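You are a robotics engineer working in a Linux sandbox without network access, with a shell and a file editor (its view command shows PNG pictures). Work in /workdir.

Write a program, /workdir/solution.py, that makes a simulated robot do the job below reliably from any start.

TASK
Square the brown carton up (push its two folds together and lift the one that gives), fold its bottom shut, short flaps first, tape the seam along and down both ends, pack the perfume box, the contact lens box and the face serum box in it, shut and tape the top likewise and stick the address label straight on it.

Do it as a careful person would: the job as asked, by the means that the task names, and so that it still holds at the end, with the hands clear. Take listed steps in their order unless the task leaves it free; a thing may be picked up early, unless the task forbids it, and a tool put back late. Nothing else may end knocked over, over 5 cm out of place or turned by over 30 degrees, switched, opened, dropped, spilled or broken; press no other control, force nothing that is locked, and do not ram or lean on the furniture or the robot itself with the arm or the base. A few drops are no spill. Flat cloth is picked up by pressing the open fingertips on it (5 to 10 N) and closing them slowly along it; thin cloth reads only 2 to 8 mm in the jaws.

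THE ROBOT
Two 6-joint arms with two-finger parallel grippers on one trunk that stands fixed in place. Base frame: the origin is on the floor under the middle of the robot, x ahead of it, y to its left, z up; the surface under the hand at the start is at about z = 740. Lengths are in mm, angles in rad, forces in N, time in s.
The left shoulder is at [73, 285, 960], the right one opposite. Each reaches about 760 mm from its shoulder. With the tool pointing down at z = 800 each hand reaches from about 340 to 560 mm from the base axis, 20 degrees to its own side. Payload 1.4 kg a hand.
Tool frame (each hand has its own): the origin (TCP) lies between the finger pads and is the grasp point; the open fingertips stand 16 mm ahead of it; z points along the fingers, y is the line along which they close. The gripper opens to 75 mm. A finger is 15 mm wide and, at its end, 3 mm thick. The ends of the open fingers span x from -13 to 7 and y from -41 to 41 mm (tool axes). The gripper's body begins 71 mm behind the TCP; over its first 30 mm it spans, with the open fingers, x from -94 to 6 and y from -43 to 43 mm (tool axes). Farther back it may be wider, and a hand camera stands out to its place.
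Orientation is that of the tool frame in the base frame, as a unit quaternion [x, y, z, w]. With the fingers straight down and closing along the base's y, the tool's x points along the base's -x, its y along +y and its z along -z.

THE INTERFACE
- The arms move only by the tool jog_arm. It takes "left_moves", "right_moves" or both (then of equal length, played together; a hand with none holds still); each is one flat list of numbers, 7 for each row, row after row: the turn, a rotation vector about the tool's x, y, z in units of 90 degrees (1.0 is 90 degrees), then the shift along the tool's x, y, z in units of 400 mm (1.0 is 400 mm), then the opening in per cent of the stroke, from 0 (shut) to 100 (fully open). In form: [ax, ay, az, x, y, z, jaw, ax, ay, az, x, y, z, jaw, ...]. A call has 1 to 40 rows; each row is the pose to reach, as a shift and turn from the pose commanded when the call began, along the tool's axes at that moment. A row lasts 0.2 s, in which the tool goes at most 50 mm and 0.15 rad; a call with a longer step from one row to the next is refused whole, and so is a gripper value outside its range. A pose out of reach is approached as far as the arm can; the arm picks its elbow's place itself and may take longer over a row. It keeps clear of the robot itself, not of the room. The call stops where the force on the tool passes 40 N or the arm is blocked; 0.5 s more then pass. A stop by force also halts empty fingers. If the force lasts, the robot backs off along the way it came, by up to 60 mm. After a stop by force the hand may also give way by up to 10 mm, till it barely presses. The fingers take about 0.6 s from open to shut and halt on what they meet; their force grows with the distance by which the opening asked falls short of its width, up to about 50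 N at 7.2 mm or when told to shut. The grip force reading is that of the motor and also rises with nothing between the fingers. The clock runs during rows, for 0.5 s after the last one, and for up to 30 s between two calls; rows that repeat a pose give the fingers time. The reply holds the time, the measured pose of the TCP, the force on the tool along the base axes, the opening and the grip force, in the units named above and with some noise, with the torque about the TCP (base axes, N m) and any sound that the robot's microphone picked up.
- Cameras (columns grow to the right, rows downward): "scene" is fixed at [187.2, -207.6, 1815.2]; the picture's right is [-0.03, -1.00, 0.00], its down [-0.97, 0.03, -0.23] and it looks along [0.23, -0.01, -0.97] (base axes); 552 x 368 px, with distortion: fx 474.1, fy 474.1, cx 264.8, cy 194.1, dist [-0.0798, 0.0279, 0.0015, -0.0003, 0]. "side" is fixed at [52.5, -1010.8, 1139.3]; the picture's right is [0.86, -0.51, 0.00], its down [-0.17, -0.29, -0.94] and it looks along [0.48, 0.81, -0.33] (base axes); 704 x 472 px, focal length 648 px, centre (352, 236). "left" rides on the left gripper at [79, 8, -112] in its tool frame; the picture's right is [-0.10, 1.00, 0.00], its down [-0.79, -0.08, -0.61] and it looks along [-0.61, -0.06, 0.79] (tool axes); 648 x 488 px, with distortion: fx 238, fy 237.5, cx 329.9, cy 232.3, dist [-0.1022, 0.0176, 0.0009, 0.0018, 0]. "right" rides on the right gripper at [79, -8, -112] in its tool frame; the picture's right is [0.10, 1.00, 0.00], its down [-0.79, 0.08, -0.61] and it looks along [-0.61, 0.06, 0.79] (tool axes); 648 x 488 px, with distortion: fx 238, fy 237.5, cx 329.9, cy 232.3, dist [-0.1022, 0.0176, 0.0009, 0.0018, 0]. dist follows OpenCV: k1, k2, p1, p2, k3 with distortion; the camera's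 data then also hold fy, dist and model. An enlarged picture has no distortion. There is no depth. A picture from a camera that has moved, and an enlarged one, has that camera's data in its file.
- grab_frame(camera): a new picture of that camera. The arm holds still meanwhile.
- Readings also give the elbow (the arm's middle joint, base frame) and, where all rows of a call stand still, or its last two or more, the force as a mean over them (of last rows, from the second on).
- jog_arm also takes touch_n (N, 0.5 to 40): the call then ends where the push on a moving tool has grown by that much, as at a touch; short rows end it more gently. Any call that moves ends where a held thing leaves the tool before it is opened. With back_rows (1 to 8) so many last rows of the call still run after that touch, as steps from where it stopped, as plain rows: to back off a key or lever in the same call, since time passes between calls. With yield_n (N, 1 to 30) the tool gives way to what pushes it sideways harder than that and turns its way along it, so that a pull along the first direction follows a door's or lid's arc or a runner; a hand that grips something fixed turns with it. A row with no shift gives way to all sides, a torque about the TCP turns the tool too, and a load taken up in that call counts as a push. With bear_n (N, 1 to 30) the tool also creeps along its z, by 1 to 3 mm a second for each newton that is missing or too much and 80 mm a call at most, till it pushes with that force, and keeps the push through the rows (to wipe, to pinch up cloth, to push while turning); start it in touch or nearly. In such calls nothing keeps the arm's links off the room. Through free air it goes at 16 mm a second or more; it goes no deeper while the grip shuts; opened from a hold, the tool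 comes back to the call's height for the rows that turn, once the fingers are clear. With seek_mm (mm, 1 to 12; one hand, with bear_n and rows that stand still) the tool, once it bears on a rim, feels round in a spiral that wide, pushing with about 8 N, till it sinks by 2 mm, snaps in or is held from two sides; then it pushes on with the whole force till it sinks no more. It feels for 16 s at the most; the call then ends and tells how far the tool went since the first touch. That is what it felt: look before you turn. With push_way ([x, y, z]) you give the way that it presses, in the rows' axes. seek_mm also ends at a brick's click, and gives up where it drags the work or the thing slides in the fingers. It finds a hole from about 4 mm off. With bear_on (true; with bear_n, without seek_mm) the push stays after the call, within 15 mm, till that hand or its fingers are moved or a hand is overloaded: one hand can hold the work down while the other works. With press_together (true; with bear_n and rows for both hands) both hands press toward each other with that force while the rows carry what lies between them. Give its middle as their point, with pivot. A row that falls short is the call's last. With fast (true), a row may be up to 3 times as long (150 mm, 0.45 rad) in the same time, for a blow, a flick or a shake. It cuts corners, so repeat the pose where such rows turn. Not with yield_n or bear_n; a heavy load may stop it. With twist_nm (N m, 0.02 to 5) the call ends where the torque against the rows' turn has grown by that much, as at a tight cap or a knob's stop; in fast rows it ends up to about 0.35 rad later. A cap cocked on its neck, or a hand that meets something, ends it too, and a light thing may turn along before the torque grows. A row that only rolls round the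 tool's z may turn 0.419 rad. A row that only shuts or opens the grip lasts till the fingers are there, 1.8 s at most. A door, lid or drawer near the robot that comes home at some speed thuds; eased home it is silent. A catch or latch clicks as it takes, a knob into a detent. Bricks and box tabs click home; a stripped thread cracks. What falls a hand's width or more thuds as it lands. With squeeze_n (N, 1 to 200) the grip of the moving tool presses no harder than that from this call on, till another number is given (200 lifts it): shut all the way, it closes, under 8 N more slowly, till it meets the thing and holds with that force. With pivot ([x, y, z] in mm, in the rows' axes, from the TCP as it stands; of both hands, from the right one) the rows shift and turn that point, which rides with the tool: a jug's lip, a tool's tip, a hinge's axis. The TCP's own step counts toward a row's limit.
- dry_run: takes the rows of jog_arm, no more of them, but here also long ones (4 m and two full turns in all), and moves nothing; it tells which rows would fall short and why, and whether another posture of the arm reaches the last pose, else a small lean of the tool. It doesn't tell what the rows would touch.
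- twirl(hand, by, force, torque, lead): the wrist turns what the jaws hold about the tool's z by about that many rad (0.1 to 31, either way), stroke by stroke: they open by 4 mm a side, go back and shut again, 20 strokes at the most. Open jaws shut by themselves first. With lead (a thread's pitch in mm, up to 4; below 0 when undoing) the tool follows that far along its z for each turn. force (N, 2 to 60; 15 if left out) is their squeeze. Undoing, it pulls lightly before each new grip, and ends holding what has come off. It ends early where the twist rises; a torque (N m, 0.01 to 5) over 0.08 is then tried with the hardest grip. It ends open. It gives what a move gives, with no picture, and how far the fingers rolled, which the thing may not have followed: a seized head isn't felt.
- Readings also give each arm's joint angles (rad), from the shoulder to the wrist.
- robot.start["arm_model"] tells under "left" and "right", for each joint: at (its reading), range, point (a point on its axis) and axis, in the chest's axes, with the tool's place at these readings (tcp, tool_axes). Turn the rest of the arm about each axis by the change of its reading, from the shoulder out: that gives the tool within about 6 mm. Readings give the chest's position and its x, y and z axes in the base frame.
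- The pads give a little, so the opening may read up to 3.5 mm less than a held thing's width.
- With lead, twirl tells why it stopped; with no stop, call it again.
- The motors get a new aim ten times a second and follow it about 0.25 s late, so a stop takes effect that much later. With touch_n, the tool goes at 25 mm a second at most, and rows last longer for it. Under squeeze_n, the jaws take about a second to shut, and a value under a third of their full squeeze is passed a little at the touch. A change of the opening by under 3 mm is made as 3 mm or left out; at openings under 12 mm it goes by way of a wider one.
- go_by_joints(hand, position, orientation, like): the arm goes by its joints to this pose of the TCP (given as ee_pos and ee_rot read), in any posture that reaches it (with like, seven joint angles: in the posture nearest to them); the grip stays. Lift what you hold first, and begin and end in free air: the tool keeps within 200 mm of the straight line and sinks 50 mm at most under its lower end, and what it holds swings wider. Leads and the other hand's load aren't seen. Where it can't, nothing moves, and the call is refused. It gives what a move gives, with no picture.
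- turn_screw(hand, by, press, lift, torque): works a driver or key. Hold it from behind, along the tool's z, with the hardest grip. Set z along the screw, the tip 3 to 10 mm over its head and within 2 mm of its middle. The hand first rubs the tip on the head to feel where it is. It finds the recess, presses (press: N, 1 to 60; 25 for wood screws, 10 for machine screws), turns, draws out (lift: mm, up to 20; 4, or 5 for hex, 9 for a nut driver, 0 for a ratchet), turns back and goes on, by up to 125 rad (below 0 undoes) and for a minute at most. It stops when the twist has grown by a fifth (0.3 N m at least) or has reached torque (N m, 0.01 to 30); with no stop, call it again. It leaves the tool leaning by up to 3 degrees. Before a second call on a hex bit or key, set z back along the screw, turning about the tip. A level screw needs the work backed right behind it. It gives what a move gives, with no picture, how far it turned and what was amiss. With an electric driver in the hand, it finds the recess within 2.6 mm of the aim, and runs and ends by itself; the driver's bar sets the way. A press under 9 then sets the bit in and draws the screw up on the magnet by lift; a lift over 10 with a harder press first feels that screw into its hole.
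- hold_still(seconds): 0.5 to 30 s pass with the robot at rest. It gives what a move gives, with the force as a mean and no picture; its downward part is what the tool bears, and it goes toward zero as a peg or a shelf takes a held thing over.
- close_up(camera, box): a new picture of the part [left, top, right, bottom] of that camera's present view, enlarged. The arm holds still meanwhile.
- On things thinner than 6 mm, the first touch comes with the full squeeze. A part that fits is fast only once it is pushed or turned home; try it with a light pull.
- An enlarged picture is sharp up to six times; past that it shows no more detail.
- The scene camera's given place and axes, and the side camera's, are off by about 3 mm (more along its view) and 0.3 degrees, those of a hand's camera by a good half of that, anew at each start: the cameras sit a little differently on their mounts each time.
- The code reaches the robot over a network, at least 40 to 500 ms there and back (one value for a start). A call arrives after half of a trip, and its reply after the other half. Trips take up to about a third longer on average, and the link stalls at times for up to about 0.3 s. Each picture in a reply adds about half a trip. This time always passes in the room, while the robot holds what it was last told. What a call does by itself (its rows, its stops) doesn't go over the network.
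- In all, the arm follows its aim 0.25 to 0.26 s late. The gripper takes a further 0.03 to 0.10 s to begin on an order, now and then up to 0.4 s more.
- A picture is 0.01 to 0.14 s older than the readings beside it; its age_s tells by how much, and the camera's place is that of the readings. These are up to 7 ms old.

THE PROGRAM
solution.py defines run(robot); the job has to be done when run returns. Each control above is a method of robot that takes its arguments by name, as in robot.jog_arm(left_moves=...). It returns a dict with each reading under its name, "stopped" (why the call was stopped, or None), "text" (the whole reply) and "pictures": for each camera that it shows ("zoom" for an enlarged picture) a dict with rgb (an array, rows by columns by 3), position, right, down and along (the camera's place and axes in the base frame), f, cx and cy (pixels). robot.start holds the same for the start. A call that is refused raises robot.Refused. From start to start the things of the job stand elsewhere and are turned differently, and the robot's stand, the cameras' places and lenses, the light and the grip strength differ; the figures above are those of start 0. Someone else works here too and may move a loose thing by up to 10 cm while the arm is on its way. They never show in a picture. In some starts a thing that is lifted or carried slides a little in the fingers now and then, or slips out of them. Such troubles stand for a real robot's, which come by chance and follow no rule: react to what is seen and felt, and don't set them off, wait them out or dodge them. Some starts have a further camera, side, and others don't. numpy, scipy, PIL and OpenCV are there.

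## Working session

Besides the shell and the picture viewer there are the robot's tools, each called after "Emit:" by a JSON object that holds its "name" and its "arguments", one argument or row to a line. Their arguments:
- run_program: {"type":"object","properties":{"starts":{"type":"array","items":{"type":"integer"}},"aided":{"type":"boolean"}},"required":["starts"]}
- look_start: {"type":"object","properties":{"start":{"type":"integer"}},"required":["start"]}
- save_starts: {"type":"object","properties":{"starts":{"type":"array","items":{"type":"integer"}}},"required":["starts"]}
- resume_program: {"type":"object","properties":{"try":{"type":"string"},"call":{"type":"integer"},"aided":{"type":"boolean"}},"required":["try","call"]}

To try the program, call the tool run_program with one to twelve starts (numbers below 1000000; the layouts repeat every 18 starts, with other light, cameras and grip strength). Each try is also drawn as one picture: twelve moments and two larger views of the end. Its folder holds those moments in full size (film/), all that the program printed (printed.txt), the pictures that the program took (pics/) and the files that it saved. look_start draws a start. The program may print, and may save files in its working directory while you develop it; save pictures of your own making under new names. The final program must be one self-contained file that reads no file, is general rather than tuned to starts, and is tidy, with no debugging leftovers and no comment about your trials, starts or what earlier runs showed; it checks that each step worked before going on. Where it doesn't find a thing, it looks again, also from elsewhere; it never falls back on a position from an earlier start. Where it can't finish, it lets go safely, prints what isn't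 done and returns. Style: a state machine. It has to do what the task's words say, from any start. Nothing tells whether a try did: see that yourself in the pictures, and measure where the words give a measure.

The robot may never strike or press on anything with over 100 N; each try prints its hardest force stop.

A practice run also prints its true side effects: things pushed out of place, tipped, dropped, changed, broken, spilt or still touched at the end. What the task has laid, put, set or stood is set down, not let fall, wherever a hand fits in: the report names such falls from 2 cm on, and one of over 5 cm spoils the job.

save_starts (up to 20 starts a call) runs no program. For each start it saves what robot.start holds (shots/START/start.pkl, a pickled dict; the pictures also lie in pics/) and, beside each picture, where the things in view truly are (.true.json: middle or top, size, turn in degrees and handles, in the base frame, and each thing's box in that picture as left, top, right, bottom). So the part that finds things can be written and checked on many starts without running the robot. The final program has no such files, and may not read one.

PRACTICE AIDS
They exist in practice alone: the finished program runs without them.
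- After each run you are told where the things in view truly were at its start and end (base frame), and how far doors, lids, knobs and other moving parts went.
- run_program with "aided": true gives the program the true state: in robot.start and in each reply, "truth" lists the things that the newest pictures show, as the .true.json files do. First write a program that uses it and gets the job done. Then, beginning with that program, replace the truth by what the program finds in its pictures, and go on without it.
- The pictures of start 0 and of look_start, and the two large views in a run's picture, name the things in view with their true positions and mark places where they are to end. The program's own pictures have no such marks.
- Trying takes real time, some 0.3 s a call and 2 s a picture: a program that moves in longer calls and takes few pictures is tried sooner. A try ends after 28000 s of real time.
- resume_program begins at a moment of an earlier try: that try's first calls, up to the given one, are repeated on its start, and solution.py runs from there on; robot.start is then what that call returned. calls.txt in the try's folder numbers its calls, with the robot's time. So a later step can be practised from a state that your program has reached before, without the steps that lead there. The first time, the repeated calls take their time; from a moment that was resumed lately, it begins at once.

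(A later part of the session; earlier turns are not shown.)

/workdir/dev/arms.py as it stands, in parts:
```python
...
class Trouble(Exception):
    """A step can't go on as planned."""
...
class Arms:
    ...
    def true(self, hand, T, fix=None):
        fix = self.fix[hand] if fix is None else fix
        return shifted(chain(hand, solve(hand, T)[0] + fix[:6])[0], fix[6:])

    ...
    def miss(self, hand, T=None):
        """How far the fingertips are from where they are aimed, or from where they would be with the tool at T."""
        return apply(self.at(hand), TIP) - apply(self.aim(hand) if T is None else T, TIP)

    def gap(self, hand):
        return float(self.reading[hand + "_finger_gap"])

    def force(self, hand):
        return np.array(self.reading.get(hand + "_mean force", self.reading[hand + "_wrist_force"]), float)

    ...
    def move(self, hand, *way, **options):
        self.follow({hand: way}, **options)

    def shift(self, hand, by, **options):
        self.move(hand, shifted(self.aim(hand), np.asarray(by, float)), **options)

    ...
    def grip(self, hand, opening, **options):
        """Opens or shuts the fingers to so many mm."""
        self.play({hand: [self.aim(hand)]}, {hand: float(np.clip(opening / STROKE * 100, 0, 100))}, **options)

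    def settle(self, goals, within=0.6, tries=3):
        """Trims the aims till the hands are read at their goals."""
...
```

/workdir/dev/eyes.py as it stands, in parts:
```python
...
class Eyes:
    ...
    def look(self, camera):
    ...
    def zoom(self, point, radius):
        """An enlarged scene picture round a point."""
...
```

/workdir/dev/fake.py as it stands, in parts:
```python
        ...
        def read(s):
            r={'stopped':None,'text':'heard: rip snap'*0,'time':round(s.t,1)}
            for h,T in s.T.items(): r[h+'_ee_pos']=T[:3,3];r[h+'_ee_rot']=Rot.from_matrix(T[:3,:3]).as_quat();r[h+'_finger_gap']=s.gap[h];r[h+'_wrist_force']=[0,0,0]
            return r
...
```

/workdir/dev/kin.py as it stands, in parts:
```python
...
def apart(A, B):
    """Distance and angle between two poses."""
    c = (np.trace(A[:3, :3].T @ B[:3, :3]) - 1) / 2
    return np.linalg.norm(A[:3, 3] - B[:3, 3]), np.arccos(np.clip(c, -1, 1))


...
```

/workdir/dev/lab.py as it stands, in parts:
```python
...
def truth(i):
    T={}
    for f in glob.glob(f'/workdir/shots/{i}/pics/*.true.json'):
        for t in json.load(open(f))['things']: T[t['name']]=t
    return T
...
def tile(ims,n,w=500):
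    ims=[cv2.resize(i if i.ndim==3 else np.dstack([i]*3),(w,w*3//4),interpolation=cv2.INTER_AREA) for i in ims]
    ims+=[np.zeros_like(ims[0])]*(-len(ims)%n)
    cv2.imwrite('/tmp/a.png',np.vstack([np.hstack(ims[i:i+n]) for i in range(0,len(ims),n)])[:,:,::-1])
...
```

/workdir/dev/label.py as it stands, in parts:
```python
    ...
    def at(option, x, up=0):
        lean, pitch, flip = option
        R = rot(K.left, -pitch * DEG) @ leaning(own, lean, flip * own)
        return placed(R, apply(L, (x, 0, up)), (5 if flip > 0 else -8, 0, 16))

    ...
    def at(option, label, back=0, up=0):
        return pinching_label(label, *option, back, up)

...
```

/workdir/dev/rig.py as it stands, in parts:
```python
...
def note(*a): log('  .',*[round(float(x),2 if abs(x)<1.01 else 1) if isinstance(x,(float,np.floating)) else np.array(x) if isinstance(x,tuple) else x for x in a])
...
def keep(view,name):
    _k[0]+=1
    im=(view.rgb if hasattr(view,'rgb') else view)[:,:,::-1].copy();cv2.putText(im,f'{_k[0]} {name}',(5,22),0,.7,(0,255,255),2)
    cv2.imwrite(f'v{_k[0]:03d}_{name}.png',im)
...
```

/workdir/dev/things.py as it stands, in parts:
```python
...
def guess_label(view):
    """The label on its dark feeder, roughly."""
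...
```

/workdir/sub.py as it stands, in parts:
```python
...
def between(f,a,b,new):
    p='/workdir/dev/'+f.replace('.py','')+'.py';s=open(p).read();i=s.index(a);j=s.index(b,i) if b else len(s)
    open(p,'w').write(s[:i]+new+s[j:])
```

```bash
cd /workdir; cat dev/things.py dev/eyes.py; cat dev/lab.py dev/rig.py
```

```text
# ---------------------------------------------------------------- the table, the goods and the label in pictures

GOODS = {"face serum box": (GREEN, vec(92, 34, 34)), "contact lens box": (BLUE, vec(96, 44, 26)),
         "perfume box": (PINK, vec(88, 46, 36))}
# The label's frame: origin in its middle, x along it away from the end that overhangs its feeder, z up.
LABEL_HALF, LABEL_LEVEL, FEEDER = vec(50, 30), 815.0, (vec(33, 0, -37.5), vec(60, 59, 37.5))


def shows(view, mask, points):
    """The share of the points in view that lie in a mask, and the share that are in view."""
    px = view.project(points)
    px = px[view.inside(px, 1)].round().astype(int)
    if view.hidden is not None:
        px = px[~view.hidden[px[:, 1], px[:, 0]]]
    return mask[px[:, 1], px[:, 0]].sum() / max(len(px), 1), len(px) / len(points)


def face(T, x0, x1, y0, y1, z):
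    """Points on a rectangle of a thing."""
    return apply(T, [(x, y, z) for x in np.linspace(x0, x1, 12) for y in np.linspace(y0, y1, 7)])


def bare_table(view):
    return (np.linalg.norm(view.chroma, axis=2) < 0.09) & (view.grey > 0.74)


def table_edges(view):
    """The x of the table's front edge and the y of its left one, or of where it goes out of sight."""
    plan = Plan(view, TABLE, 4.0, (120, -700), (700, 560))
    bare = (plan.of(bare_table(view)) > 0.5) & plan.seen
    bare = cv2.morphologyEx(bare.astype(np.uint8), cv2.MORPH_OPEN, np.ones((4, 4), np.uint8))
    _, labels, stats, _ = cv2.connectedComponentsWithStats(bare)
    bare = stats[labels, 4] * (labels > 0) > 500
    fronts, lefts = bare.argmax(1)[bare.any(1)], len(bare) - bare[::-1].argmax(0)[bare.any(0)]
    return plan.origin[:2] + plan.step * vec(np.percentile(fronts, 25), np.percentile(lefts, 70))


def guess_good(view, name, floor=TABLE, low=(150, -480), high=(720, 520)):
    """A box's pose and half sizes, roughly."""
    colour, size = GOODS[name]
    mask, (a, b) = view.mask(colour), size[:2] / 2
    parts = [(mask, oblong(-a, a, -b, b), 1.6), (mask, oblong(-a - 20, a + 20, -b - 20, b + 20), -1.2)]
    B, value = Plan(view, floor + size[2] * 0.7, 2.5, low, high).match(parts, np.arange(0, 180, 6) * DEG)
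    whole = shows(view, mask, face(B, -a, a, -b, b, size[2]))[1] > 0.95
    return (pose(B[:3, :3], (*B[:2, 3], floor + size[2] / 2)), size / 2) if value > 0.3 and whole else None


def fit_good(view, name, box):
    """The box as it lies, on its broad side or on its narrow one, and the share of its outline that was found."""
    colour, size = GOODS[name]
    floor, fits = box[0][2, 3] - box[1][2], []
    for half, bonus in ((size / 2, 0.1), (size[[0, 2, 1]] / 2, 0)):
        B = pose(box[0][:3, :3], (*box[0][:2, 3], floor + half[2]))
        edges = box_edges(np.zeros(3), half, apply(inv(B), view.T[:3, 3]), 3.0)
        x, share, _ = fit_edges(view, edges, view.tint(colour), lambda x: inv(slid(B, x)) @ view.T, (1, 1, 0.02), (24, 12, 6, 4), 0.08)
        fits.append((share + bonus, (slid(B, x), half), share))
    return max(fits, key=lambda fit: fit[0])[1:]


def coloured(view, colour, T, half):
    """The share of a box, as far as it is in view, that the picture shows in a hue; small print on it doesn't count."""
    mask = cv2.morphologyEx((view.tint(colour) > 0.35 * view.grey).astype(np.uint8), cv2.MORPH_CLOSE, np.ones((15, 15)))
    a, b, c = half - 3
    return shows(view, mask, np.vstack([face(T, -a, a, -b, b, z) for z in (-c, 0, c)]))[0]


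def guess_label(view):
    """The label on its dark feeder, roughly."""
    dark, white = view.grey < 0.42, (view.grey > 0.6) & (np.linalg.norm(view.chroma, axis=2) < 0.15)
    parts = [(dark, oblong(-22, 88, 36, 54), 0.3), (dark, oblong(-22, 88, -54, -36), 0.3), (dark, oblong(56, 88, -54, 54), 0.3),
             (white, oblong(-46, 46, -26, 26), 0.5)]
    L, value = Plan(view, LABEL_LEVEL, 3.0, (300, -350), (780, 420)).match(parts, np.arange(-72, 73, 4) * DEG)
    return shifted(L, (LABEL_LEVEL - TABLE) * Z) if value > 1.1 else None


def fit_label(view, L, image, outline):
    """The label's pose from some of its outline, and the share of that which was found."""
    points, along = edge_points([(*corner, 0) for corner in outline], 2.5)
    x, share, _ = fit_edges(view, (points, along, np.cross(along, Z)), image, lambda x: inv(slid(L, x)) @ view.T,
                            (1, 1, 0.02), (16, 8, 4), 0.15)
    return slid(L, x), share


def fit_fed_label(view, L):
    """As fit_label, from the edges that stand out against the feeder."""
    a, b = LABEL_HALF
    solid = cv2.morphologyEx(view.grey, cv2.MORPH_CLOSE, np.ones((7, 7), np.uint8))
    return fit_label(view, L, solid, ((-15, -b), (a, -b), (a, b), (-15, b)))


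def feeder_box(L):
    return L @ pose(np.eye(3), FEEDER[0]), FEEDER[1]

# ---------------------------------------------------------------- cameras and calibration

FIX_SPREAD = np.r_[np.full(6, 2.5 * DEG), 10, 10, 6]
MODEL_SPREAD = np.r_[np.full(3, 0.25 * DEG), np.full(3, 1.2)]


class Eyes:
    """Takes pictures and gives each its camera's true pose."""

    def __init__(self, robot, arms):
        self.robot, self.arms = robot, arms
        pictures = robot.start["pictures"]
        self.mount = {h: inv(arms.raw(h)) @ View(pictures[h]).T for h in HANDS}
        self.lens = {name: View(pictures[name]) for name in (*HANDS, "scene")}
        self.white = None
        self.backdrop = np.zeros(self.lens["scene"].size[::-1], np.float32)

    def look(self, camera):
        reply = self.robot.grab_frame(camera=camera)
        data = reply["pictures"][camera]
        if camera not in HANDS:
            view = View(data)
            self.white = view.white
            return view
        raw = View(data, white=np.ones(3)).T @ inv(self.mount[camera])
        view = View(data, self.arms.true(camera, raw) @ self.mount[camera])
        view.raw, view.mount = raw, self.mount[camera]
        view.hidden = own_hand(view, self.arms.gap(camera))
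        return view

    def zoom(self, point, radius):
        """An enlarged scene picture round a point."""
        lens = self.lens["scene"]
        middle = lens.project(point)
        half = radius * lens.f[0] / np.linalg.norm(lens.T[:3, 3] - point) * vec(1.3, 1)
        box = np.r_[np.maximum(middle - half, 0), np.minimum(middle + half, lens.size)]
        reply = self.robot.close_up(camera="scene", box=[int(v) for v in box])
        return View(reply["pictures"]["zoom"], white=self.white)

    def closer(self, view, point, radius):
        """The same where the view is the scene camera's; a hand's picture is close enough as it is."""
        return self.zoom(point, radius) if view.mount is None else view

    def note_backdrop(self, K):
        """Notes where the scene camera sees brown that isn't the flat carton."""
        view = self.look("scene")
        points = np.vstack([apply(T, RIM * half) for T, half in K.panels()])
        carton = np.zeros(self.backdrop.shape, np.uint8)
        cv2.fillConvexPoly(carton, cv2.convexHull(view.project(points).astype(np.int32)), 1)
        beside = cv2.dilate(carton, np.ones((19, 19), np.uint8)) == 0
        self.backdrop[beside] = ((cv2.blur(brownness(view), (5, 5)) > -0.5) & (view.grey > 0.1))[beside]

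    def sight(self, point):
        """An enlarged picture for finding the carton in, but for what the arms hide."""
        view = self.zoom(point, 200)
        balls = []
        for hand in HANDS:
            _, joints, _ = chain(hand, self.arms.solve(hand, self.arms.at(hand))[0])
            balls += [self.arms.balls(hand), [np.r_[joints[1] + s * (joints[2] - joints[1]), 45] for s in np.linspace(0, 1, 6)]]
        points = view.on_level(np.indices(view.size).T, TABLE).reshape(view.rgb.shape)
        return Sight(view, covered(view, np.vstack(balls)), self.lens["scene"].sample(self.backdrop, points) > 0.5)

    def go_looking(self, hand, point, way, distances, boxes):
        """Takes the hand to where its camera sees a point, looking about that way."""
        arms, others = self.arms, self.arms.balls(OTHER[hand])
        tilts = [np.eye(3)] + [rot(axis, a * DEG) for a in (15, 30) for axis in (-Y, X, -X, Y)]
        for tilt, distance, yaw in choices(tilts, distances, sorted(range(-180, 180, 20), key=abs)):
            sight = tilt @ unit(way)
            T = pose(frame(sight, rot(Z, yaw * DEG + 0.01) @ -Y) @ rot(X, -0.3), point - sight * distance) @ inv(self.mount[hand])
            if arms.solve(hand, T)[1] > 0.1 and arms.room(hand, T, boxes, others, STROKE) > 25:
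                arms.grip(hand, STROKE, squeeze_n=200)
                return arms.travel(hand, T, boxes, guarded=False)
        raise Trouble(f"the {hand} camera can't get a view")

    def viewpoints(self, hand, middle, boxes, count=7):
        """Poses from which the hand's camera sees a point, unlike enough to tell all joint offsets apart."""
        arms, others = self.arms, self.arms.balls(OTHER[hand])
        poses = []
        for _ in range(4000):
            R = down(*arms.random.uniform((-100, -40, -55), (100, 40, 55)))
            sight = R @ unit(vec(-0.33, 0, 1.0))
            T = placed(R, middle - sight * arms.random.uniform(250, 360), self.mount[hand][:3, 3])
            if sight[2] < -0.6 and 200 < T[0, 3] < 540 and arms.solve(hand, T)[1] > 0.15:
                if arms.room(hand, T, boxes, others) > 60:
                    poses.append((T, self.sensitivity(hand, T)))
            if len(poses) == 60:
                break
        known, chosen = np.eye(9), []
        for _ in range(min(count, len(poses))):
            T, J = poses.pop(int(np.argmax([np.linalg.slogdet(known + J.T @ J)[1] for _, J in poses])))
            known += J.T @ J
            chosen.append(T)
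        return sorted(chosen, key=lambda T: arms.solve(hand, T)[0][5])

    def sensitivity(self, hand, T):
        base = self.arms.true(hand, T, np.zeros(9)) @ self.mount[hand]
        moved = [self.arms.true(hand, T, step) @ self.mount[hand] for step in np.diag(FIX_SPREAD) / 10]
        return np.array([difference(base, M) / MODEL_SPREAD for M in moved]).T * 10

    def calibrate(self, hand, sights):
        """Fits the arm's offsets to sights: (tool pose read, camera pose seen, that fit's normal matrix).

        Returns each sight's misfit.
        """
        spreads = [np.linalg.inv(normal / 9 + 1e-6 * np.eye(6)) + np.diag(MODEL_SPREAD ** 2) for _, _, normal in sights]
        weights = [np.linalg.inv(np.linalg.cholesky(spread)) for spread in spreads]

        def misses(x):
            rows = [weight @ difference(seen, self.arms.true(hand, raw, x * FIX_SPREAD) @ self.mount[hand])
                    for (raw, seen, _), weight in zip(sights, weights)]
            return np.concatenate(rows + [x])

        fit = least_squares(misses, self.arms.fix[hand] / FIX_SPREAD, loss="soft_l1", f_scale=2.0)
        self.arms.fix[hand] = fit.x * FIX_SPREAD
        return np.linalg.norm(fit.fun[:-9].reshape(-1, 6), axis=1)


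def difference(A, B):
    """The turn and shift that lead from A to B, in A's axes."""
    D = inv(A) @ B
    return np.r_[rotvec(D[:3, :3]), D[:3, 3]]
"""offline: all modules, ideal arms"""
import os,sys,types,numpy as np
os.makedirs('/tmp/fake',exist_ok=True);_d=os.getcwd();os.chdir('/tmp/fake')
_src=open('/workdir/solution.py').read()
exec(compile(_src,'solution.py','exec'),globals());os.chdir(_d)
import pickle,json,glob
class _R: start=pickle.load(open('/workdir/shots/8/start.pkl','rb'))
a=Arms(_R())
def truth(i):
    T={}
    for f in glob.glob(f'/workdir/shots/{i}/pics/*.true.json'):
        for t in json.load(open(f))['things']: T[t['name']]=t
    return T
def seen(f):
    (rgb,fo,c,T,white),K=pickle.load(open(f,'rb'))
    v=View(dict(rgb=rgb,f=fo[0],fy=fo[1],cx=c[0]+.5,cy=c[1]+.5),T,white)
    return Sight(v,np.zeros(rgb.shape[:2],bool),False),K
def tile(ims,n,w=500):
    ims=[cv2.resize(i if i.ndim==3 else np.dstack([i]*3),(w,w*3//4),interpolation=cv2.INTER_AREA) for i in ims]
    ims+=[np.zeros_like(ims[0])]*(-len(ims)%n)
    cv2.imwrite('/tmp/a.png',np.vstack([np.hstack(ims[i:i+n]) for i in range(0,len(ims),n)])[:,:,::-1])
def ck(f):
    d=pickle.load(open(glob.glob(f)[0],'rb'));J=Job.__new__(Job);J.__dict__.update(d['j']);J.arms=Arms.__new__(Arms);J.arms.__dict__.update(d['a']);return J
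def why(arms,hand,steps,gap,others=None):
    for n,(T,avoid,touch) in enumerate(steps):
        q,m=arms.solve(hand,T);b=arms.balls(hand,T,gap);depth=(b[:,:3]-T[:3,3])@T[:3,2]+b[:,3];hind=(depth<-12)|(np.arange(len(b))>=2*len(FINGER))
        def w(bs,bx):
            if not bx: return '-'
            D=np.array([box_distance(*x,bs) for x in bx]);i,j=np.unravel_index(D.argmin(),D.shape);return f'{D.min():.0f}(box{i},ball{j})'
        print(' ',n,f'reach {m/DEG*2-6:.0f} j{np.minimum(q-Q_LOW,Q_HIGH-q).argmin()}','avoid',w(b,avoid),'touch',w(b[hind],touch+[TOP]),f'own {arms.own_room(hand,T,b):.0f}','' if others is None else round(ball_clearance(b,others)-10))
_choose=choose
def explain(f):
    global choose
    def c(arms,hand,at,options,steps,gap,enough,others=None):
        p=_choose(arms,hand,at,options,steps,gap,enough,others);print(hand,p.at and p.at.args,round(p.spare,1));p.at and why(arms,hand,steps(p.at),gap,others);return p
    choose=c
    try: return f()
    finally: choose=_choose
def pic(f):
    d=json.load(open(f+'.json'));d['rgb']=cv2.imread(f+'.png')[:,:,::-1];return d
def handview(run,f,gap):
    d=pickle.load(open(sorted(glob.glob(run+'/*.ck'),key=lambda f:int(f[:-3].split('_')[-1]))[-1],'rb'));A=Arms.__new__(Arms);A.__dict__.update(d['a'])
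    h=f.split('_')[-1];mount=d['e']['mount'][h];D=pic(f);raw=View(D,white=np.ones(3)).T@inv(mount);T=A.true(h,raw)
    v=View(D,T@mount);v.mount=mount;v.hidden=own_hand(v,gap);return v,T
def picsat(run,n,k=1,cam=None):
    """the last k pictures (of a camera) taken up to call n"""
    calls=[l.split() for l in open(run+'/calls.txt') if l[0].isdigit()]
    m=sum(1 for c in calls if int(c[0])<=n and c[-1] in('grab_frame','close_up'))
    fs=[f[:-4] for f in sorted(glob.glob(run+'/pics/*.png'),key=lambda f:int(f.split('/')[-1].split('_')[0])) if not f.split('/')[-1].startswith('000')]
    return [f for f in fs[:m] if cam is None or f.endswith(cam)][-k:]

# ---- development only
import pickle, time, os, glob, sys, types, traceback
np.set_printoptions(precision=1,suppress=True,linewidth=200)
_m=types.ModuleType("sol");sys.modules["sol"]=_m
for _c in(View,Carton): setattr(_m,_c.__name__,_c);_c.__module__="sol"
_log=open('log.txt','w')
def log(*a): print(*a,file=_log,flush=True)
def note(*a): log('  .',*[round(float(x),2 if abs(x)<1.01 else 1) if isinstance(x,(float,np.floating)) else np.array(x) if isinstance(x,tuple) else x for x in a])
class Spy:
    def __init__(s,r): s.r=r;s.n=0;s.start=r.start;s.truth=r.start.get('truth',[]);s.Refused=r.Refused;s.t=0
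    def __getattr__(s,k):
        def f(**kw):
            s.n+=1
            r=getattr(s.r,k)(**kw)
            if r.get('truth'): s.truth=r['truth']
            s.t=r.get('time',s.t)
            if k in('jog_arm','hold_still','go_by_joints'):
                for l in r['text'].split('\n'):
                    if l.strip() and not l.startswith(('hardest press','stops so far','left_','right_','time','chest','left joints','right joints')): log(f'  .{l[7:]}' if l.startswith('heard') else f'   TEXT[{s.n}] {l[:200]}')
            return r
        return f
_k=[0]
def keep(view,name):
    _k[0]+=1
    im=(view.rgb if hasattr(view,'rgb') else view)[:,:,::-1].copy();cv2.putText(im,f'{_k[0]} {name}',(5,22),0,.7,(0,255,255),2)
    cv2.imwrite(f'v{_k[0]:03d}_{name}.png',im)
def describe(K): return f"{K.middle[0]:.0f} {K.middle[1]:.0f} {'L' if K.lying else 'SU'[K.upper==LID]} yaw {K.yaw:.0f} skew {K.skew/DEG:.0f} {np.round(K.flaps[K.upper]/DEG).astype(int)}"
def drawn(v,K):
    im=v.rgb.copy()
    for T,half in K.panels()[4:]:
        for p in v.project(apply(T,RIM[::3]*half)): cv2.circle(im,(int(p[0]+.5),int(p[1]+.5)),1,(0,255,0),-1)
    return im
STATES='find_flat calibrate survey clear_table lay_ready square stand_up fold_shorts fold_longs tape check_tape turn_over pack peel_label stick_label tidy'.split()
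class Dev(Job):
    def __init__(s,robot,stop=None,resume=None):
        s.stop,s.first=stop,'find_flat'
        if not resume:
            super().__init__(Spy(robot));s.side=View(robot.start['pictures']['side']) if 'side' in robot.start['pictures'] else None;return
        d=pickle.load(open(glob.glob(f'/workdir/runs/{resume[0]}/*_{resume[1]}.ck')[0],'rb'));r=Spy(robot);r.n=d['n']
        s.__dict__.update(d['j']);g=d['j'].get('gun_places',0);g!=0 and s.__dict__.update(gun_home=g[0] if g else None,gun_taken=None);s.robot=r;s.stop,s.first=stop,d['state']
        s.arms=Arms.__new__(Arms);s.arms.__dict__.update(d['a']);s.arms.robot=r;s.arms.guard=s.guard if s.edges is not None else None
        s.eyes=Eyes.__new__(Eyes);s.eyes.__dict__.update(d['e']);s.eyes.__dict__.setdefault('backdrop',np.zeros(s.eyes.lens['scene'].size[::-1],np.float32));s.eyes.white=s.eyes.white['scene'] if isinstance(s.eyes.white,dict) else s.eyes.white;s.eyes.robot=r;s.eyes.arms=s.arms
    def ck(s,name):
        cut=lambda o:{k:v for k,v in o.__dict__.items() if k not in('robot','arms','eyes','guard')}
        if not s.label_held: pickle.dump(dict(a=cut(s.arms),e=cut(s.eyes),j=cut(s),n=s.robot.n,state=name),open(f'{name}_{s.robot.n}.ck','wb'))
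    def run(s):
        state=getattr(s,s.first);n=-1
        while state:
            name=state.__name__
            if s.robot.n!=n: s.ck(name);log(f'{name} n={s.robot.n} t={s.robot.t:.0f} cpu={time.process_time():.0f}')
            n=s.robot.n
            if name==s.stop: s.ck(name);return
            try: state=state()
            except (Trouble,s.robot.Refused) as t:
                log('!!',name,t,[f.name for f in traceback.extract_tb(t.__traceback__)][2:],s.robot.n);s.counts['shots']+=1;s.counts['shots']<3 and s.shot('trouble');state=None if s.stop else s.recover(state,t)
        log('END',s.robot.t,s.undone());s.shot('end')
    def let_go(s,*a):
        try: super().let_go(*a)
        except Exception as t: log('!! let_go',t,[f.name for f in traceback.extract_tb(t.__traceback__)][2:],s.robot.n);raise
    def look_anew(s,state):
        try: return super().look_anew(state)
        except Exception as t: log('!! look_anew',t,[f.name for f in traceback.extract_tb(t.__traceback__)][2:],s.robot.n);raise
    def shot(s,tag):
        p=s.K.middle if s.K else vec(400,-100,760);keep(s.eyes.zoom(p,260),tag)
        if s.side:
            c=s.side.project(p);k=200*s.side.f[0]/np.linalg.norm(s.side.T[:3,3]-p);w,h=s.side.size
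            keep(s.robot.close_up(camera='side',box=[int(x) for x in(max(0,c[0]-k*1.5),max(0,c[1]-k),min(w,c[0]+k*1.5),min(h,c[1]+k))])['pictures']['zoom']['rgb'],tag)
    def see(s,*a,**k):
        S=super().see(*a,**k);keep(drawn(S.view,s.K),'see');pickle.dump(((S.view.rgb,S.view.f,S.view.c,S.view.T,S.view.white),s.K),open(f'see{_k[0]:03d}.pkl','wb'))
        T={t['name'].replace('brown carton','c'):t for t in s.robot.truth}
        if T: log('    true',' '.join(sorted(f"{''.join(w[0] for w in k.split()[1:3])}={t['now']:.0f}" for k,t in T.items() if 'now' in t)))
        return S
SNAP=None
def film(J,cams=('scene',)):
    global SNAP
    def f(hand,tag,M=None):
        a=J.arms;note(tag,a.at(hand)[:3,3],'miss',a.miss(hand),'F',a.force(hand),a.gap(hand))
        for c in cams: keep(J.eyes.zoom(J.K.middle,230) if c=='scene' else J.eyes.look(hand if c=='own' else c),tag)
        if M: versus(J,M)
    SNAP=f;return J
def versus(J,M):
    N=('front','right','back','left');names=['brown carton']+[f'brown carton {n} wall' for n in N[1:]]+[f'brown carton {n} {w} flap' for w in('bottom','top') for n in N]
    T={t['name']:t for t in J.robot.truth}
    log('     ',*[f"{''.join(w[0] for w in k.split()[2:4]) or 'fw'}{np.round(np.array(T[k]['centre'])-b[0][:3,3]).astype(int)}" for b,k in zip(M.panels(),names) if k in T])
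```

```bash
cd /workdir; ls runs | tail -5; d=$(ls -d runs/087*); cat $d/log.txt | tail -20; ls $d; cat dev/body.py; cat v.py
```

```text
086_start75
086_start77
086_start81
086_start89
087_start72
peel_label n=1007 t=0 cpu=1
  . place 350 20 U yaw 5 skew 90 [90 90 90 90] 5
  . carry [0] 0 [ 1.9 -1.3  1.6] [-1.4 -0.7 -1.9]
  . carry [0] 14.0 [ 1.4 -4.1  5.3] [-1.1  7.   1.6]
  . carry [1] 14.0 [ 1.3 -6.5  6.4] [ 2.   5.2 -4.2]
  . carry [2, 3] 14.0 [-0.1 -3.4  4.2] [-5.8  4.6  1.6]
  . carry range(4, 5) 14.0 [-0.8 -3.1  5.3] [-6.1  5.   2.3]
  . carry [-1] 0 [-0.4  0.7  1.9] [-2.5  1.2 -0.5]
  . carry [-1] 0 [ 1.7 -0.1  1. ] [-0.3  0.1 -0.7]
  . seen 350 19 U yaw 5 skew 90 [90 90 90 90] 0.85
    true 
  . label still [3.6 0. ]
  . label still [3.6 0. ]
  . before [ 0.7 -0.2  1.6] [-3.7 -1.5  2.2] [ 22.   28.4 137.9 -37.4  94.3  91.2]
   TEXT[1041] stopped in row 1 (right hand): the force on the tool passed its limit at 48 N (the readings are from after the stop); the commanded pose is now the measured one
  . after [ 6.2  5.  16.6] [-9.  -4.   7.8] 0.4
!! peel_label stopped in row 1 (right hand): the force on the tool passed its limit at 48 N (the readings are from after the stop) ['peel', 'grip', 'play'] 1043
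END 1976.8 the label, putting the tape gun back
calls.txt
film
film.png
log.txt
peel_label_1007.ck
pics
printed.txt
see001.pkl
solution.py
v001_see.png
v002_pinch.png
v003_pinch.png
v004_pinch.png
v005_pinch.png
v006_end.png
v007_end.png

# ---------------------------------------------------------------- shapes and clearance

TABLE = 740.0
TIP = vec(0, 0, 16)
# Balls (x, y, z, radius) in the tool frame; a finger's y counts from its inner face.
FINGER = np.array([
    (3, 1.5, 14, 2), (-6, 1.5, 14, 2), (2, 3, 0, 4), (-10, 3, 4, 3), (-21, 3, -2, 3), (0, 6, -15, 6), (-17, 5, -16, 6),
    (-34, 4, -16, 4), (-2, 9, -32, 8), (-22, 8, -33, 9), (-48, 5, -31, 5), (-3, 17, -50, 9), (-25, 12, -50, 11),
    (-48, 8, -49, 9), (-66, 5, -43, 6), (-82, 4, -50, 6), (-98, 3, -53, 6)], float)
PALM = np.array(
    [(x, y, -74, 13) for x in (-6, -31, -57, -83) for y in (-31, 0, 31)]
    + [(-44, 0, z, 31) for z in (-95, -118, -142, -166)] + [(-84, 0, -96, 16)]
    + [(x, 0, -122, 8) for x in (-5, 15, 35, 55)] + [(85, 0, -120, 23)], float)
CAMERA_BALL = 2 * len(FINGER) + len(PALM) - 1


def carried(T, balls):
    """The balls in the frame T."""
    return np.column_stack([apply(inv(T), balls[:, :3]), balls[:, 3]])


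def hand_balls(gap):
    one = FINGER + vec(0, gap / 2, 0, 0)
    return np.vstack([one, one * vec(1, -1, 1, 1), PALM])


def arm_balls(hand, q):
    _, p, axes = chain(hand, q)
    away = SIDE[hand] * axes[4]
    balls = [np.r_[p[4] + 38 * away, 32], np.r_[p[4] + 66 * away, 37], np.r_[(p[3] + p[4]) / 2 + 30 * away, 32], np.r_[p[3], 42]]
    return np.array(balls + [np.r_[p[2] + s * (p[3] - p[2]), 36 if s else 42] for s in (0, 0.2, 0.4, 0.6, 0.8)])


def balls_at(hand, T, gap, load=None):
    """The balls of hand, load and arm with the tool at T, in the base frame."""
    b = hand_balls(gap) if load is None else np.vstack([hand_balls(gap), load])
    return np.vstack([np.column_stack([apply(T, b[:, :3]), b[:, 3]]), arm_balls(hand, solve(hand, T)[0])])


def box_distance(T, half, balls):
    d = np.abs((balls[:, :3] - T[:3, 3]) @ T[:3, :3]) - half
    return np.linalg.norm(np.maximum(d, 0), axis=1) + np.minimum(d.max(1), 0) - balls[:, 3]


def clearance(balls, boxes):
    return min([box_distance(T, half, balls).min() for T, half in boxes], default=999.0)


def ball_clearance(a, b):
    return (np.linalg.norm(a[:, None, :3] - b[None, :, :3], axis=2) - a[:, None, 3] - b[None, :, 3]).min()


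def own_clearance(hand, T, balls):
    """How far the hand and wrist stay from their own upper arm."""
    _, p, _ = chain(hand, solve(hand, T)[0])
    return ball_clearance(balls[:-5], np.array([np.r_[p[1] + s * (p[2] - p[1]), 36] for s in (0, 0.2, 0.4, 0.6)]))


def block(x, y, yaw, size, foot=TABLE):
    """An upright box as (pose of its middle, half sizes)."""
    return pose(rot(Z, yaw), (x, y, foot + size[2] / 2)), np.array(size, float) / 2
#!/usr/bin/env python3
# v.py [run] [cols] [width] [pattern]: montage of saved v*.png of a run + log
import sys,glob,cv2,numpy as np
runs=sorted(glob.glob('/workdir/runs/*'))
r=runs[-1] if len(sys.argv)<2 or sys.argv[1]=='-' else glob.glob(f'/workdir/runs/{sys.argv[1]}_*')[0]
n=int(sys.argv[2]) if len(sys.argv)>2 else 3
w=int(sys.argv[3]) if len(sys.argv)>3 else 480
fs=sorted(glob.glob(r+'/v'+(sys.argv[4] if len(sys.argv)>4 else '')+'*.png'))
if not fs: cv2.imwrite('/tmp/a.png',np.zeros((8,8,3),np.uint8))
if fs:
    ims=[cv2.resize(cv2.imread(f),(w,w*2//3),interpolation=cv2.INTER_AREA) for f in fs]
    ims=[(255*(i/255.)**0.75).astype(np.uint8) for i in ims]
    ims+=[np.zeros_like(ims[0])]*(-len(ims)%n)
    cv2.imwrite('/tmp/a.png',np.vstack([np.hstack(ims[i:i+n]) for i in range(0,len(ims),n)]))
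if len(sys.argv)<=4: print(r);print(open(r+'/log.txt').read())
```

```bash
cd /workdir; cat > /tmp/e.py <<'E'
exec(open('dev/lab.py').read())
d='runs/087_start72/'
ims=[cv2.imread(d+f)[:,:,::-1] for f in('v002_pinch.png','v004_pinch.png','v003_pinch.png','v005_pinch.png')]
ims[0]=ims[0][170:440,150:510];ims[1]=ims[1][170:440,150:510]
tile(ims,2,640)
print(open('shots/0/pics/000_scene.true.json').read()[:100])
T=truth(0)
for k in T:
    if 'label' in k or 'feeder' in k: print(T[k])
E
python3 /tmp/e.py
```

```text
{"time_s": 0.0, "things": [{"name": "brown carton", "centre": [452.0, -280.0, 742.0], "size": [210.0
{'name': 'address label', 'centre': [507.0, -85.0, 815.0], 'size': [60.0, 100.0, 0.0], 'yaw': -71.0, 'tilt': 0, 'foot_top_z': [814.0, 816.0], 'box': [278, 267, 340, 309]}
{'name': 'label feeder', 'centre': [539.0, -74.0, 777.0], 'size': [120.0, 118.0, 75.0], 'yaw': -71.0, 'tilt': 0, 'foot_top_z': [740.0, 815.0], 'box': [277, 242, 365, 322]}
```

View /tmp/a.png

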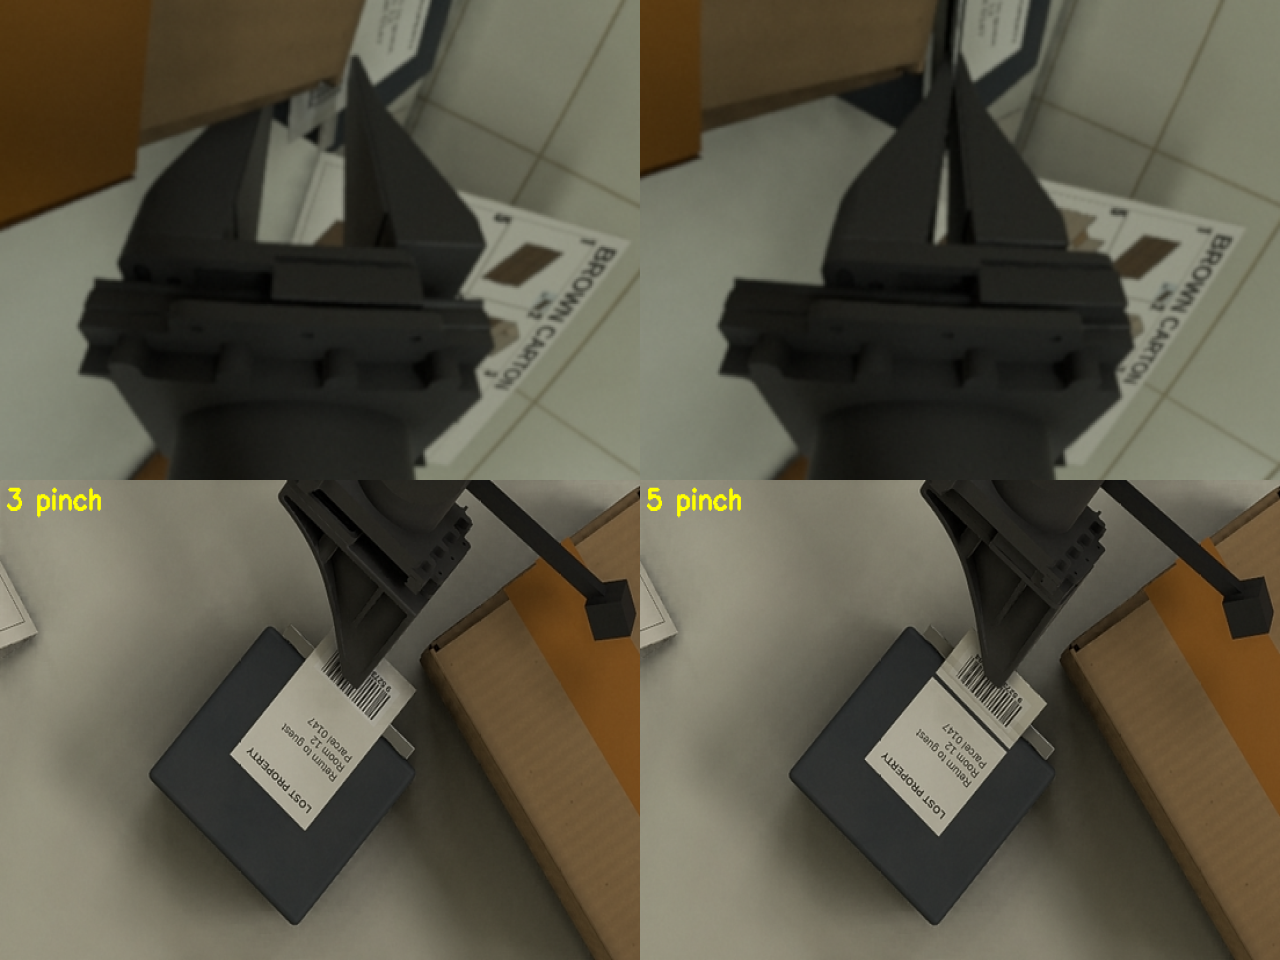

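```bash
cd /workdir; cat > /tmp/e.py <<'E'
from sub import *
between('label','    for back in (25, 8):','    arms.move(hand, at(L, 0, 45), speed=30)','''    for back in (28, 12):
        arms.move(hand, at(L, back), speed=40)
        seen = guess_label(eyes.look("scene"))
        if seen is not None and apart(seen, L)[0] > 20:
            raise Trouble("the label isn't where it was")
    arms.settle({hand: at(L, 12)})
    # The hand advances as the fingers shut, so that the upper one stays short of the feeder's ledge.
    with suppress(Stopped):
        for ahead, opening in ((8, 12), (4, 0)):
            arms.shift(hand, ahead * L[:3, 0], speed=40)
            arms.grip(hand, opening)
            note("pinch", arms.miss(hand, at(L)), arms.force(hand), arms.gap(hand)); keep(eyes.zoom(L[:3, 3], 100), "pinch")
    arms.grip(hand, 0)
''')
E
PYTHONPATH=. python3 /tmp/e.py; ./mk.sh; sed -n 50,78p dev/label.py; cat sub.py; cat dev/fake.py
```

```text
    if pinch.spare < -10:
        return pinch.spare
    others = arms.balls(hand, pinch.at(P, *LAYING[-1]), 0)
    return min(pinch.spare - 1, smoothing_posture(arms, P, OTHER[hand], K, boxes + [feeder_box(L)], others, DABS[:2]).spare - 4,
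               smoothing_posture(arms, P, OTHER[hand], K, boxes + [feeder_box(L)], None, DABS[2:]).spare - 4)


def peel(arms, eyes, hand, at, L, boxes):
    """Pinches the label's free end and lifts it off its feeder."""
    arms.grip(hand, 26, squeeze_n=200)
    arms.travel(hand, at(L, 45), boxes, keep=12)
    for back in (28, 12):
        arms.move(hand, at(L, back), speed=40)
        seen = guess_label(eyes.look("scene"))
        if seen is not None and apart(seen, L)[0] > 20:
            raise Trouble("the label isn't where it was")
    arms.settle({hand: at(L, 12)})
    # The hand advances as the fingers shut, so that the upper one stays short of the feeder's ledge.
    with suppress(Stopped):
        for ahead, opening in ((8, 12), (4, 0)):
            arms.shift(hand, ahead * L[:3, 0], speed=40)
            arms.grip(hand, opening)
            note("pinch", arms.miss(hand, at(L)), arms.force(hand), arms.gap(hand)); keep(eyes.zoom(L[:3, 3], 100), "pinch")
    arms.grip(hand, 0)
    arms.move(hand, at(L, 0, 45), speed=30)
    arms.move(hand, at(L, 0, 120), speed=60)
    view = eyes.look(hand)
    keep(view, "held"); note("feeder bare", shows(view, view.grey < 0.42, face(L, -10, 44, -22, 22, 0)))
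    if shows(view, view.grey < 0.42, face(L, -10, 44, -22, 22, 0))[0] < 0.5 and arms.gap(hand) < 0.15:
def sub(f,*pairs):
    p='/workdir/dev/'+f.replace('.py','')+'.py';s=open(p).read()
    for a,b in zip(pairs[::2],pairs[1::2]):
        assert a in s,(f,a);s=s.replace(a,b)
    open(p,'w').write(s)
def between(f,a,b,new):
    p='/workdir/dev/'+f.replace('.py','')+'.py';s=open(p).read();i=s.index(a);j=s.index(b,i) if b else len(s)
    open(p,'w').write(s[:i]+new+s[j:])
#!/usr/bin/env python3
"""fake.py layouts...: the whole job on an ideal kinematic robot; perception is stubbed."""
import sys,os
from multiprocessing import Pool
def one(i):
    os.system(f'rm -rf /tmp/fake{i}');os.makedirs(f'/tmp/fake{i}',exist_ok=True);os.chdir(f'/tmp/fake{i}')
    G={'__name__':'sol_'};exec(compile(open('/workdir/solution.py').read(),'solution.py','exec'),G);globals().update(G)
    import json
    T={t['name']:t for f in glob.glob(f'/workdir/shots/{i}/pics/*.true.json') for t in json.load(open(f))['things']}
    S=pickle.load(open(f'/workdir/shots/{i}/start.pkl','rb'));v=View(S['pictures']['scene'])
    N=('front','right','back','left');names=['brown carton']+[f'brown carton {n} wall' for n in N[1:]]+[f'brown carton {n} {w} flap' for w in('bottom','top') for n in N]
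    A,B=(np.array(x,float) for x in zip(*[(b[0][:3,3],T[k]['centre']) for b,k in zip(opened(np.eye(4)).panels(),names) if k in T]))
    a0,b0=A-A.mean(0),B-B.mean(0);yaw=np.arctan2((a0[:,0]*b0[:,1]-a0[:,1]*b0[:,0]).sum(),(a0[:,:2]*b0[:,:2]).sum());R=rot(Z,yaw);C=pose(R,(*(B.mean(0)-R@A.mean(0))[:2],TABLE))
    guns={9:(481,-605,8),13:(440,-480,15),14:(430,-500,0),17:(476,-691,12),16:(464,-441,30)}
    class Fake:
        class Refused(Exception): pass
        start=S
        def read(s):
            r={'stopped':None,'text':'heard: rip snap'*0,'time':round(s.t,1)}
            for h,T in s.T.items(): r[h+'_ee_pos']=T[:3,3];r[h+'_ee_rot']=Rot.from_matrix(T[:3,:3]).as_quat();r[h+'_finger_gap']=s.gap[h];r[h+'_wrist_force']=[0,0,0]
            return r
        def jog_arm(s,**k):
            for h in s.T:
                if h+'_moves' in k:
                    rows=np.reshape(k[h+'_moves'],(-1,7));T0=last=s.T[h]
                    for r in rows:
                        T=T0@pose(Rot.from_rotvec(r[:3]*np.pi/2).as_matrix(),r[3:6]*400);d,an=apart(T,last);last=T;assert d<=50 and an<=.15,(d,an)
                    s.T[h]=T;q=k.get('squeeze_n',200);s.gap[h]=max(rows[-1,6]*.75,2*s.job.goods[s.job.good_held[0]][1][1] if q==8 else 2 if q<200 else 0)
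            s.t+=.2*len(rows)+.7;return s.read()
        def hold_still(s,seconds): s.t+=seconds;return s.read()
    edges=table_edges(v);G['table_edges']=lambda v:edges;G['HANDLE_GAP']=(-1,80);G['fit_gun']=lambda v,g,*a:(g,1);G['fit_grip']=lambda v,g,*a:(g,1);G['fit_good']=lambda v,n,b:(b,1)
    G['seam_taped']=G['tail_taped']=G['label_slant']=lambda *a:1;G['shows']=lambda v,m,p:(float(p[0,2]>800 or p[:,0].min()>edges[0] and p[:,1].max()<edges[1]),1);G['keep']=lambda *a:0;G['bare_table']=lambda v:0
    G['packed']=lambda *a:list(GOODS)[:len(J.inside)+1]
    G['guess_label']=lambda v:None;G['coloured']=lambda *a:1
    Eyes.look=Eyes.zoom=lambda *a:v;Arms.heard=property(lambda s:'rip snap',lambda s,x:0)
    ex=Arms.exerting
    def exerting(s,h,T,*p):
        f=sys._getframe()
        while f:
            if f.f_code.co_name=='choose' or f.f_code.co_name.endswith('_spare'): return ex(s,h,T,*p)
            f=f.f_back
        if s.solve(h,ex(s,h,T,*p))[1]<0: raise Trouble('loaded aim out of reach')
        return T
    Arms.exerting=exerting;Taper.reach=lambda s,*a:s.lead(*a[:3])
    class Off(Dev):
        def see(s,*a,**k): s.park();return Sight.__new__(Sight)
        def guard(s): pass
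        def shot(s,t): pass
        def see_flat(s): s.park();s.K=s.K or opened(C)
        def calibrate(s): return s.survey
        def see_gun(s):
            s.park()
            if s.G is None: s.G=pose(rot(Z,guns[i][2]*DEG+1e-9),(*guns[i][:2],TABLE)) if i in guns else guess_gun(v)
        def see_label(s): t=T['address label'];s.L=pose(rot(Z,(t['yaw']+90)*DEG+1e-9),t['centre'])
        def see_good(s,n): s.park();t=T[n];s.goods.setdefault(n,(pose(rot(Z,t['yaw']*DEG),t['centre']),GOODS[n][1]/2))
        def recover(s,*a): return None
    Sight.view=v
    nd=G['need']
    def need_(p,what,least=0.):
        if p.spare<least: log('!! need',what,round(p.spare),p.at and p.at.args)
        return nd(p,what,least)
    G['need']=need_
    F=Fake();J=F.job=Off(F);F.T={h:J.arms.sent[h].copy() for h in HANDS};F.gap={h:75 for h in HANDS};F.t=0
    try: J.run()
    except Exception: log('!!',traceback.format_exc()[-600:])
    L=open('log.txt').read().split('\n')
    if os.environ.get('V'): return '\n'.join(l for l in L if not l.startswith(('  . fold','  . roller','  . swing','  . long','  . short')))
    return f'{i} cpu {time.process_time():.0f} sim {F.t:.0f} '+' | '.join(l.replace('  . ','') for l in L if l.startswith('!!') or l.startswith(('  . place','  . gun goal','  . aside')) and float(l.split()[-1])<0)
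with Pool(min(os.cpu_count(),9),maxtasksperchild=1) as p:
    for r in p.imap(one,[int(x) for x in sys.argv[1:]] or range(18)): print(r,flush=True)
```

Emit:
{"name": "resume_program", "arguments": {
  "try": "086_start72",
  "call": 1007,
  "aided": true
}}

```text
start 72: the program ran to its end; ended at 2060 s after 82 calls; force stops 0; side effects: none; picture: runs/088_start72/film.png
truly, at the start (base frame, mm): brown carton middle [452.0, -280.0, 742.0], turned -75.0 degrees; perfume box middle [316.0, 31.0, 758.0], turned -53.0 degrees; brown carton inside top [409.0, -292.0, 818.0], turned -75.0 degrees; contact lens box middle [225.0, -164.0, 753.0], turned 95.0 degrees; face serum box middle [253.0, 154.0, 757.0], turned -68.0 degrees; address label middle [507.0, -85.0, 815.0], turned -71.0 degrees; brown carton left bottom flap middle [362.0, -273.0, 748.0], turned to 0.0 degrees (shut 90.0, open 0.0); brown carton front bottom flap middle [366.0, -303.0, 742.0], turned to 0.1 degrees (shut 90.0, open 0.0); brown carton left wall middle [444.0, -251.0, 748.0], turned to 2.0 degrees (shut 90.0, open 0.0); brown carton back bottom flap middle [405.0, -448.0, 751.0], turned to 0.0 degrees (shut 90.0, open 0.0); brown carton right bottom flap middle [417.0, -476.0, 744.0], turned to -0.0 degrees (shut 90.0, open 0.0); brown carton back wall middle [491.0, -425.0, 751.0], turned to 178.0 degrees (shut 90.0, open 0.0); brown carton left top flap middle [526.0, -229.0, 748.0], turned to 0.0 degrees (shut 90.0, open 0.0); brown carton front top flap middle [538.0, -257.0, 742.0], turned to 0.0 degrees (shut 90.0, open 0.0); brown carton back top flap middle [577.0, -402.0, 751.0], turned to -0.1 degrees (shut 90.0, open 0.0); label feeder middle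 [539.0, -74.0, 777.0], turned -71.0 degrees
truly, at the end (base frame, mm): brown carton middle [427.0, 16.0, 792.0], turned -86.0 degrees; brown carton inside top [351.0, 11.0, 748.0], turned -86.0 degrees; address label middle [314.0, 7.0, 845.0], turned 3.0 degrees; folded pyjama top middle [370.0, 847.0, 771.0], turned -89.0 degrees; folded pyjama top middle [361.0, 850.0, 750.0], turned -91.0 degrees; red tape gun middle [503.0, -608.0, 769.0], turned 23.0 degrees
truly, parts that move: brown carton left bottom flap turns from 90 (shut) to 0 (open) degrees: 0 at the start, 0 to 0 on the way, 0 at the end; brown carton front bottom flap turns from 90 (shut) to 0 (open) degrees: 0.1 at the start, 0.1 to 0.1 on the way, 0.1 at the end; brown carton left wall turns from 90 (shut) to 0 (open) degrees: 2 at the start, 2 to 89 on the way, 89 at the end; brown carton back bottom flap turns from 90 (shut) to 0 (open) degrees: 0 at the start, 0 to 90 on the way, 90 at the end; brown carton right bottom flap turns from 90 (shut) to 0 (open) degrees: -0 at the start, -0 to -0 on the way, -0 at the end; brown carton back wall turns from 90 (shut) to 0 (open) degrees: 178 at the start, 91 to 178 on the way, 91 at the end; brown carton left top flap turns from 90 (shut) to 0 (open) degrees: 0 at the start, 0 to 90 on the way, 90 at the end; brown carton front top flap turns from 90 (shut) to 0 (open) degrees: 0 at the start, 0 to 90.3 on the way, 90.2 at the end
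```

```bash
cd /workdir; tail -14 runs/088_start72/log.txt; ./v.py 088 3 420 '*'
```

```text
  . carry range(4, 5) 14.0 [-1.5 -3.1  5.3] [-5.6  5.3  2.4]
  . carry [-1] 0 [-0.7 -0.1  1.3] [-2.1  1.1 -0.3]
  . carry [-1] 0 [1.  0.8 1.5] [ 0.   0.2 -0.7]
  . seen 351 19 U yaw 5 skew 90 [90 90 90 90] 0.85
    true 
  . pinch [-4.  -2.4  1.1] [-0.6  0.2  3. ] 11.8
  . pinch [ 6.1  4.2 13.3] [-2.7 -1.6  3.6] 2.2
  . feeder bare [1. 1.]
stick_label n=1047 t=1990 cpu=6
  . seen 350 17 U yaw 4 skew 90 [90 90 90 90] 0.79
    true 
  . label on [-0.5  1.1  0. ] 1.0
  . slant 0.69
tidy n=1089 t=2059 cpu=8
```

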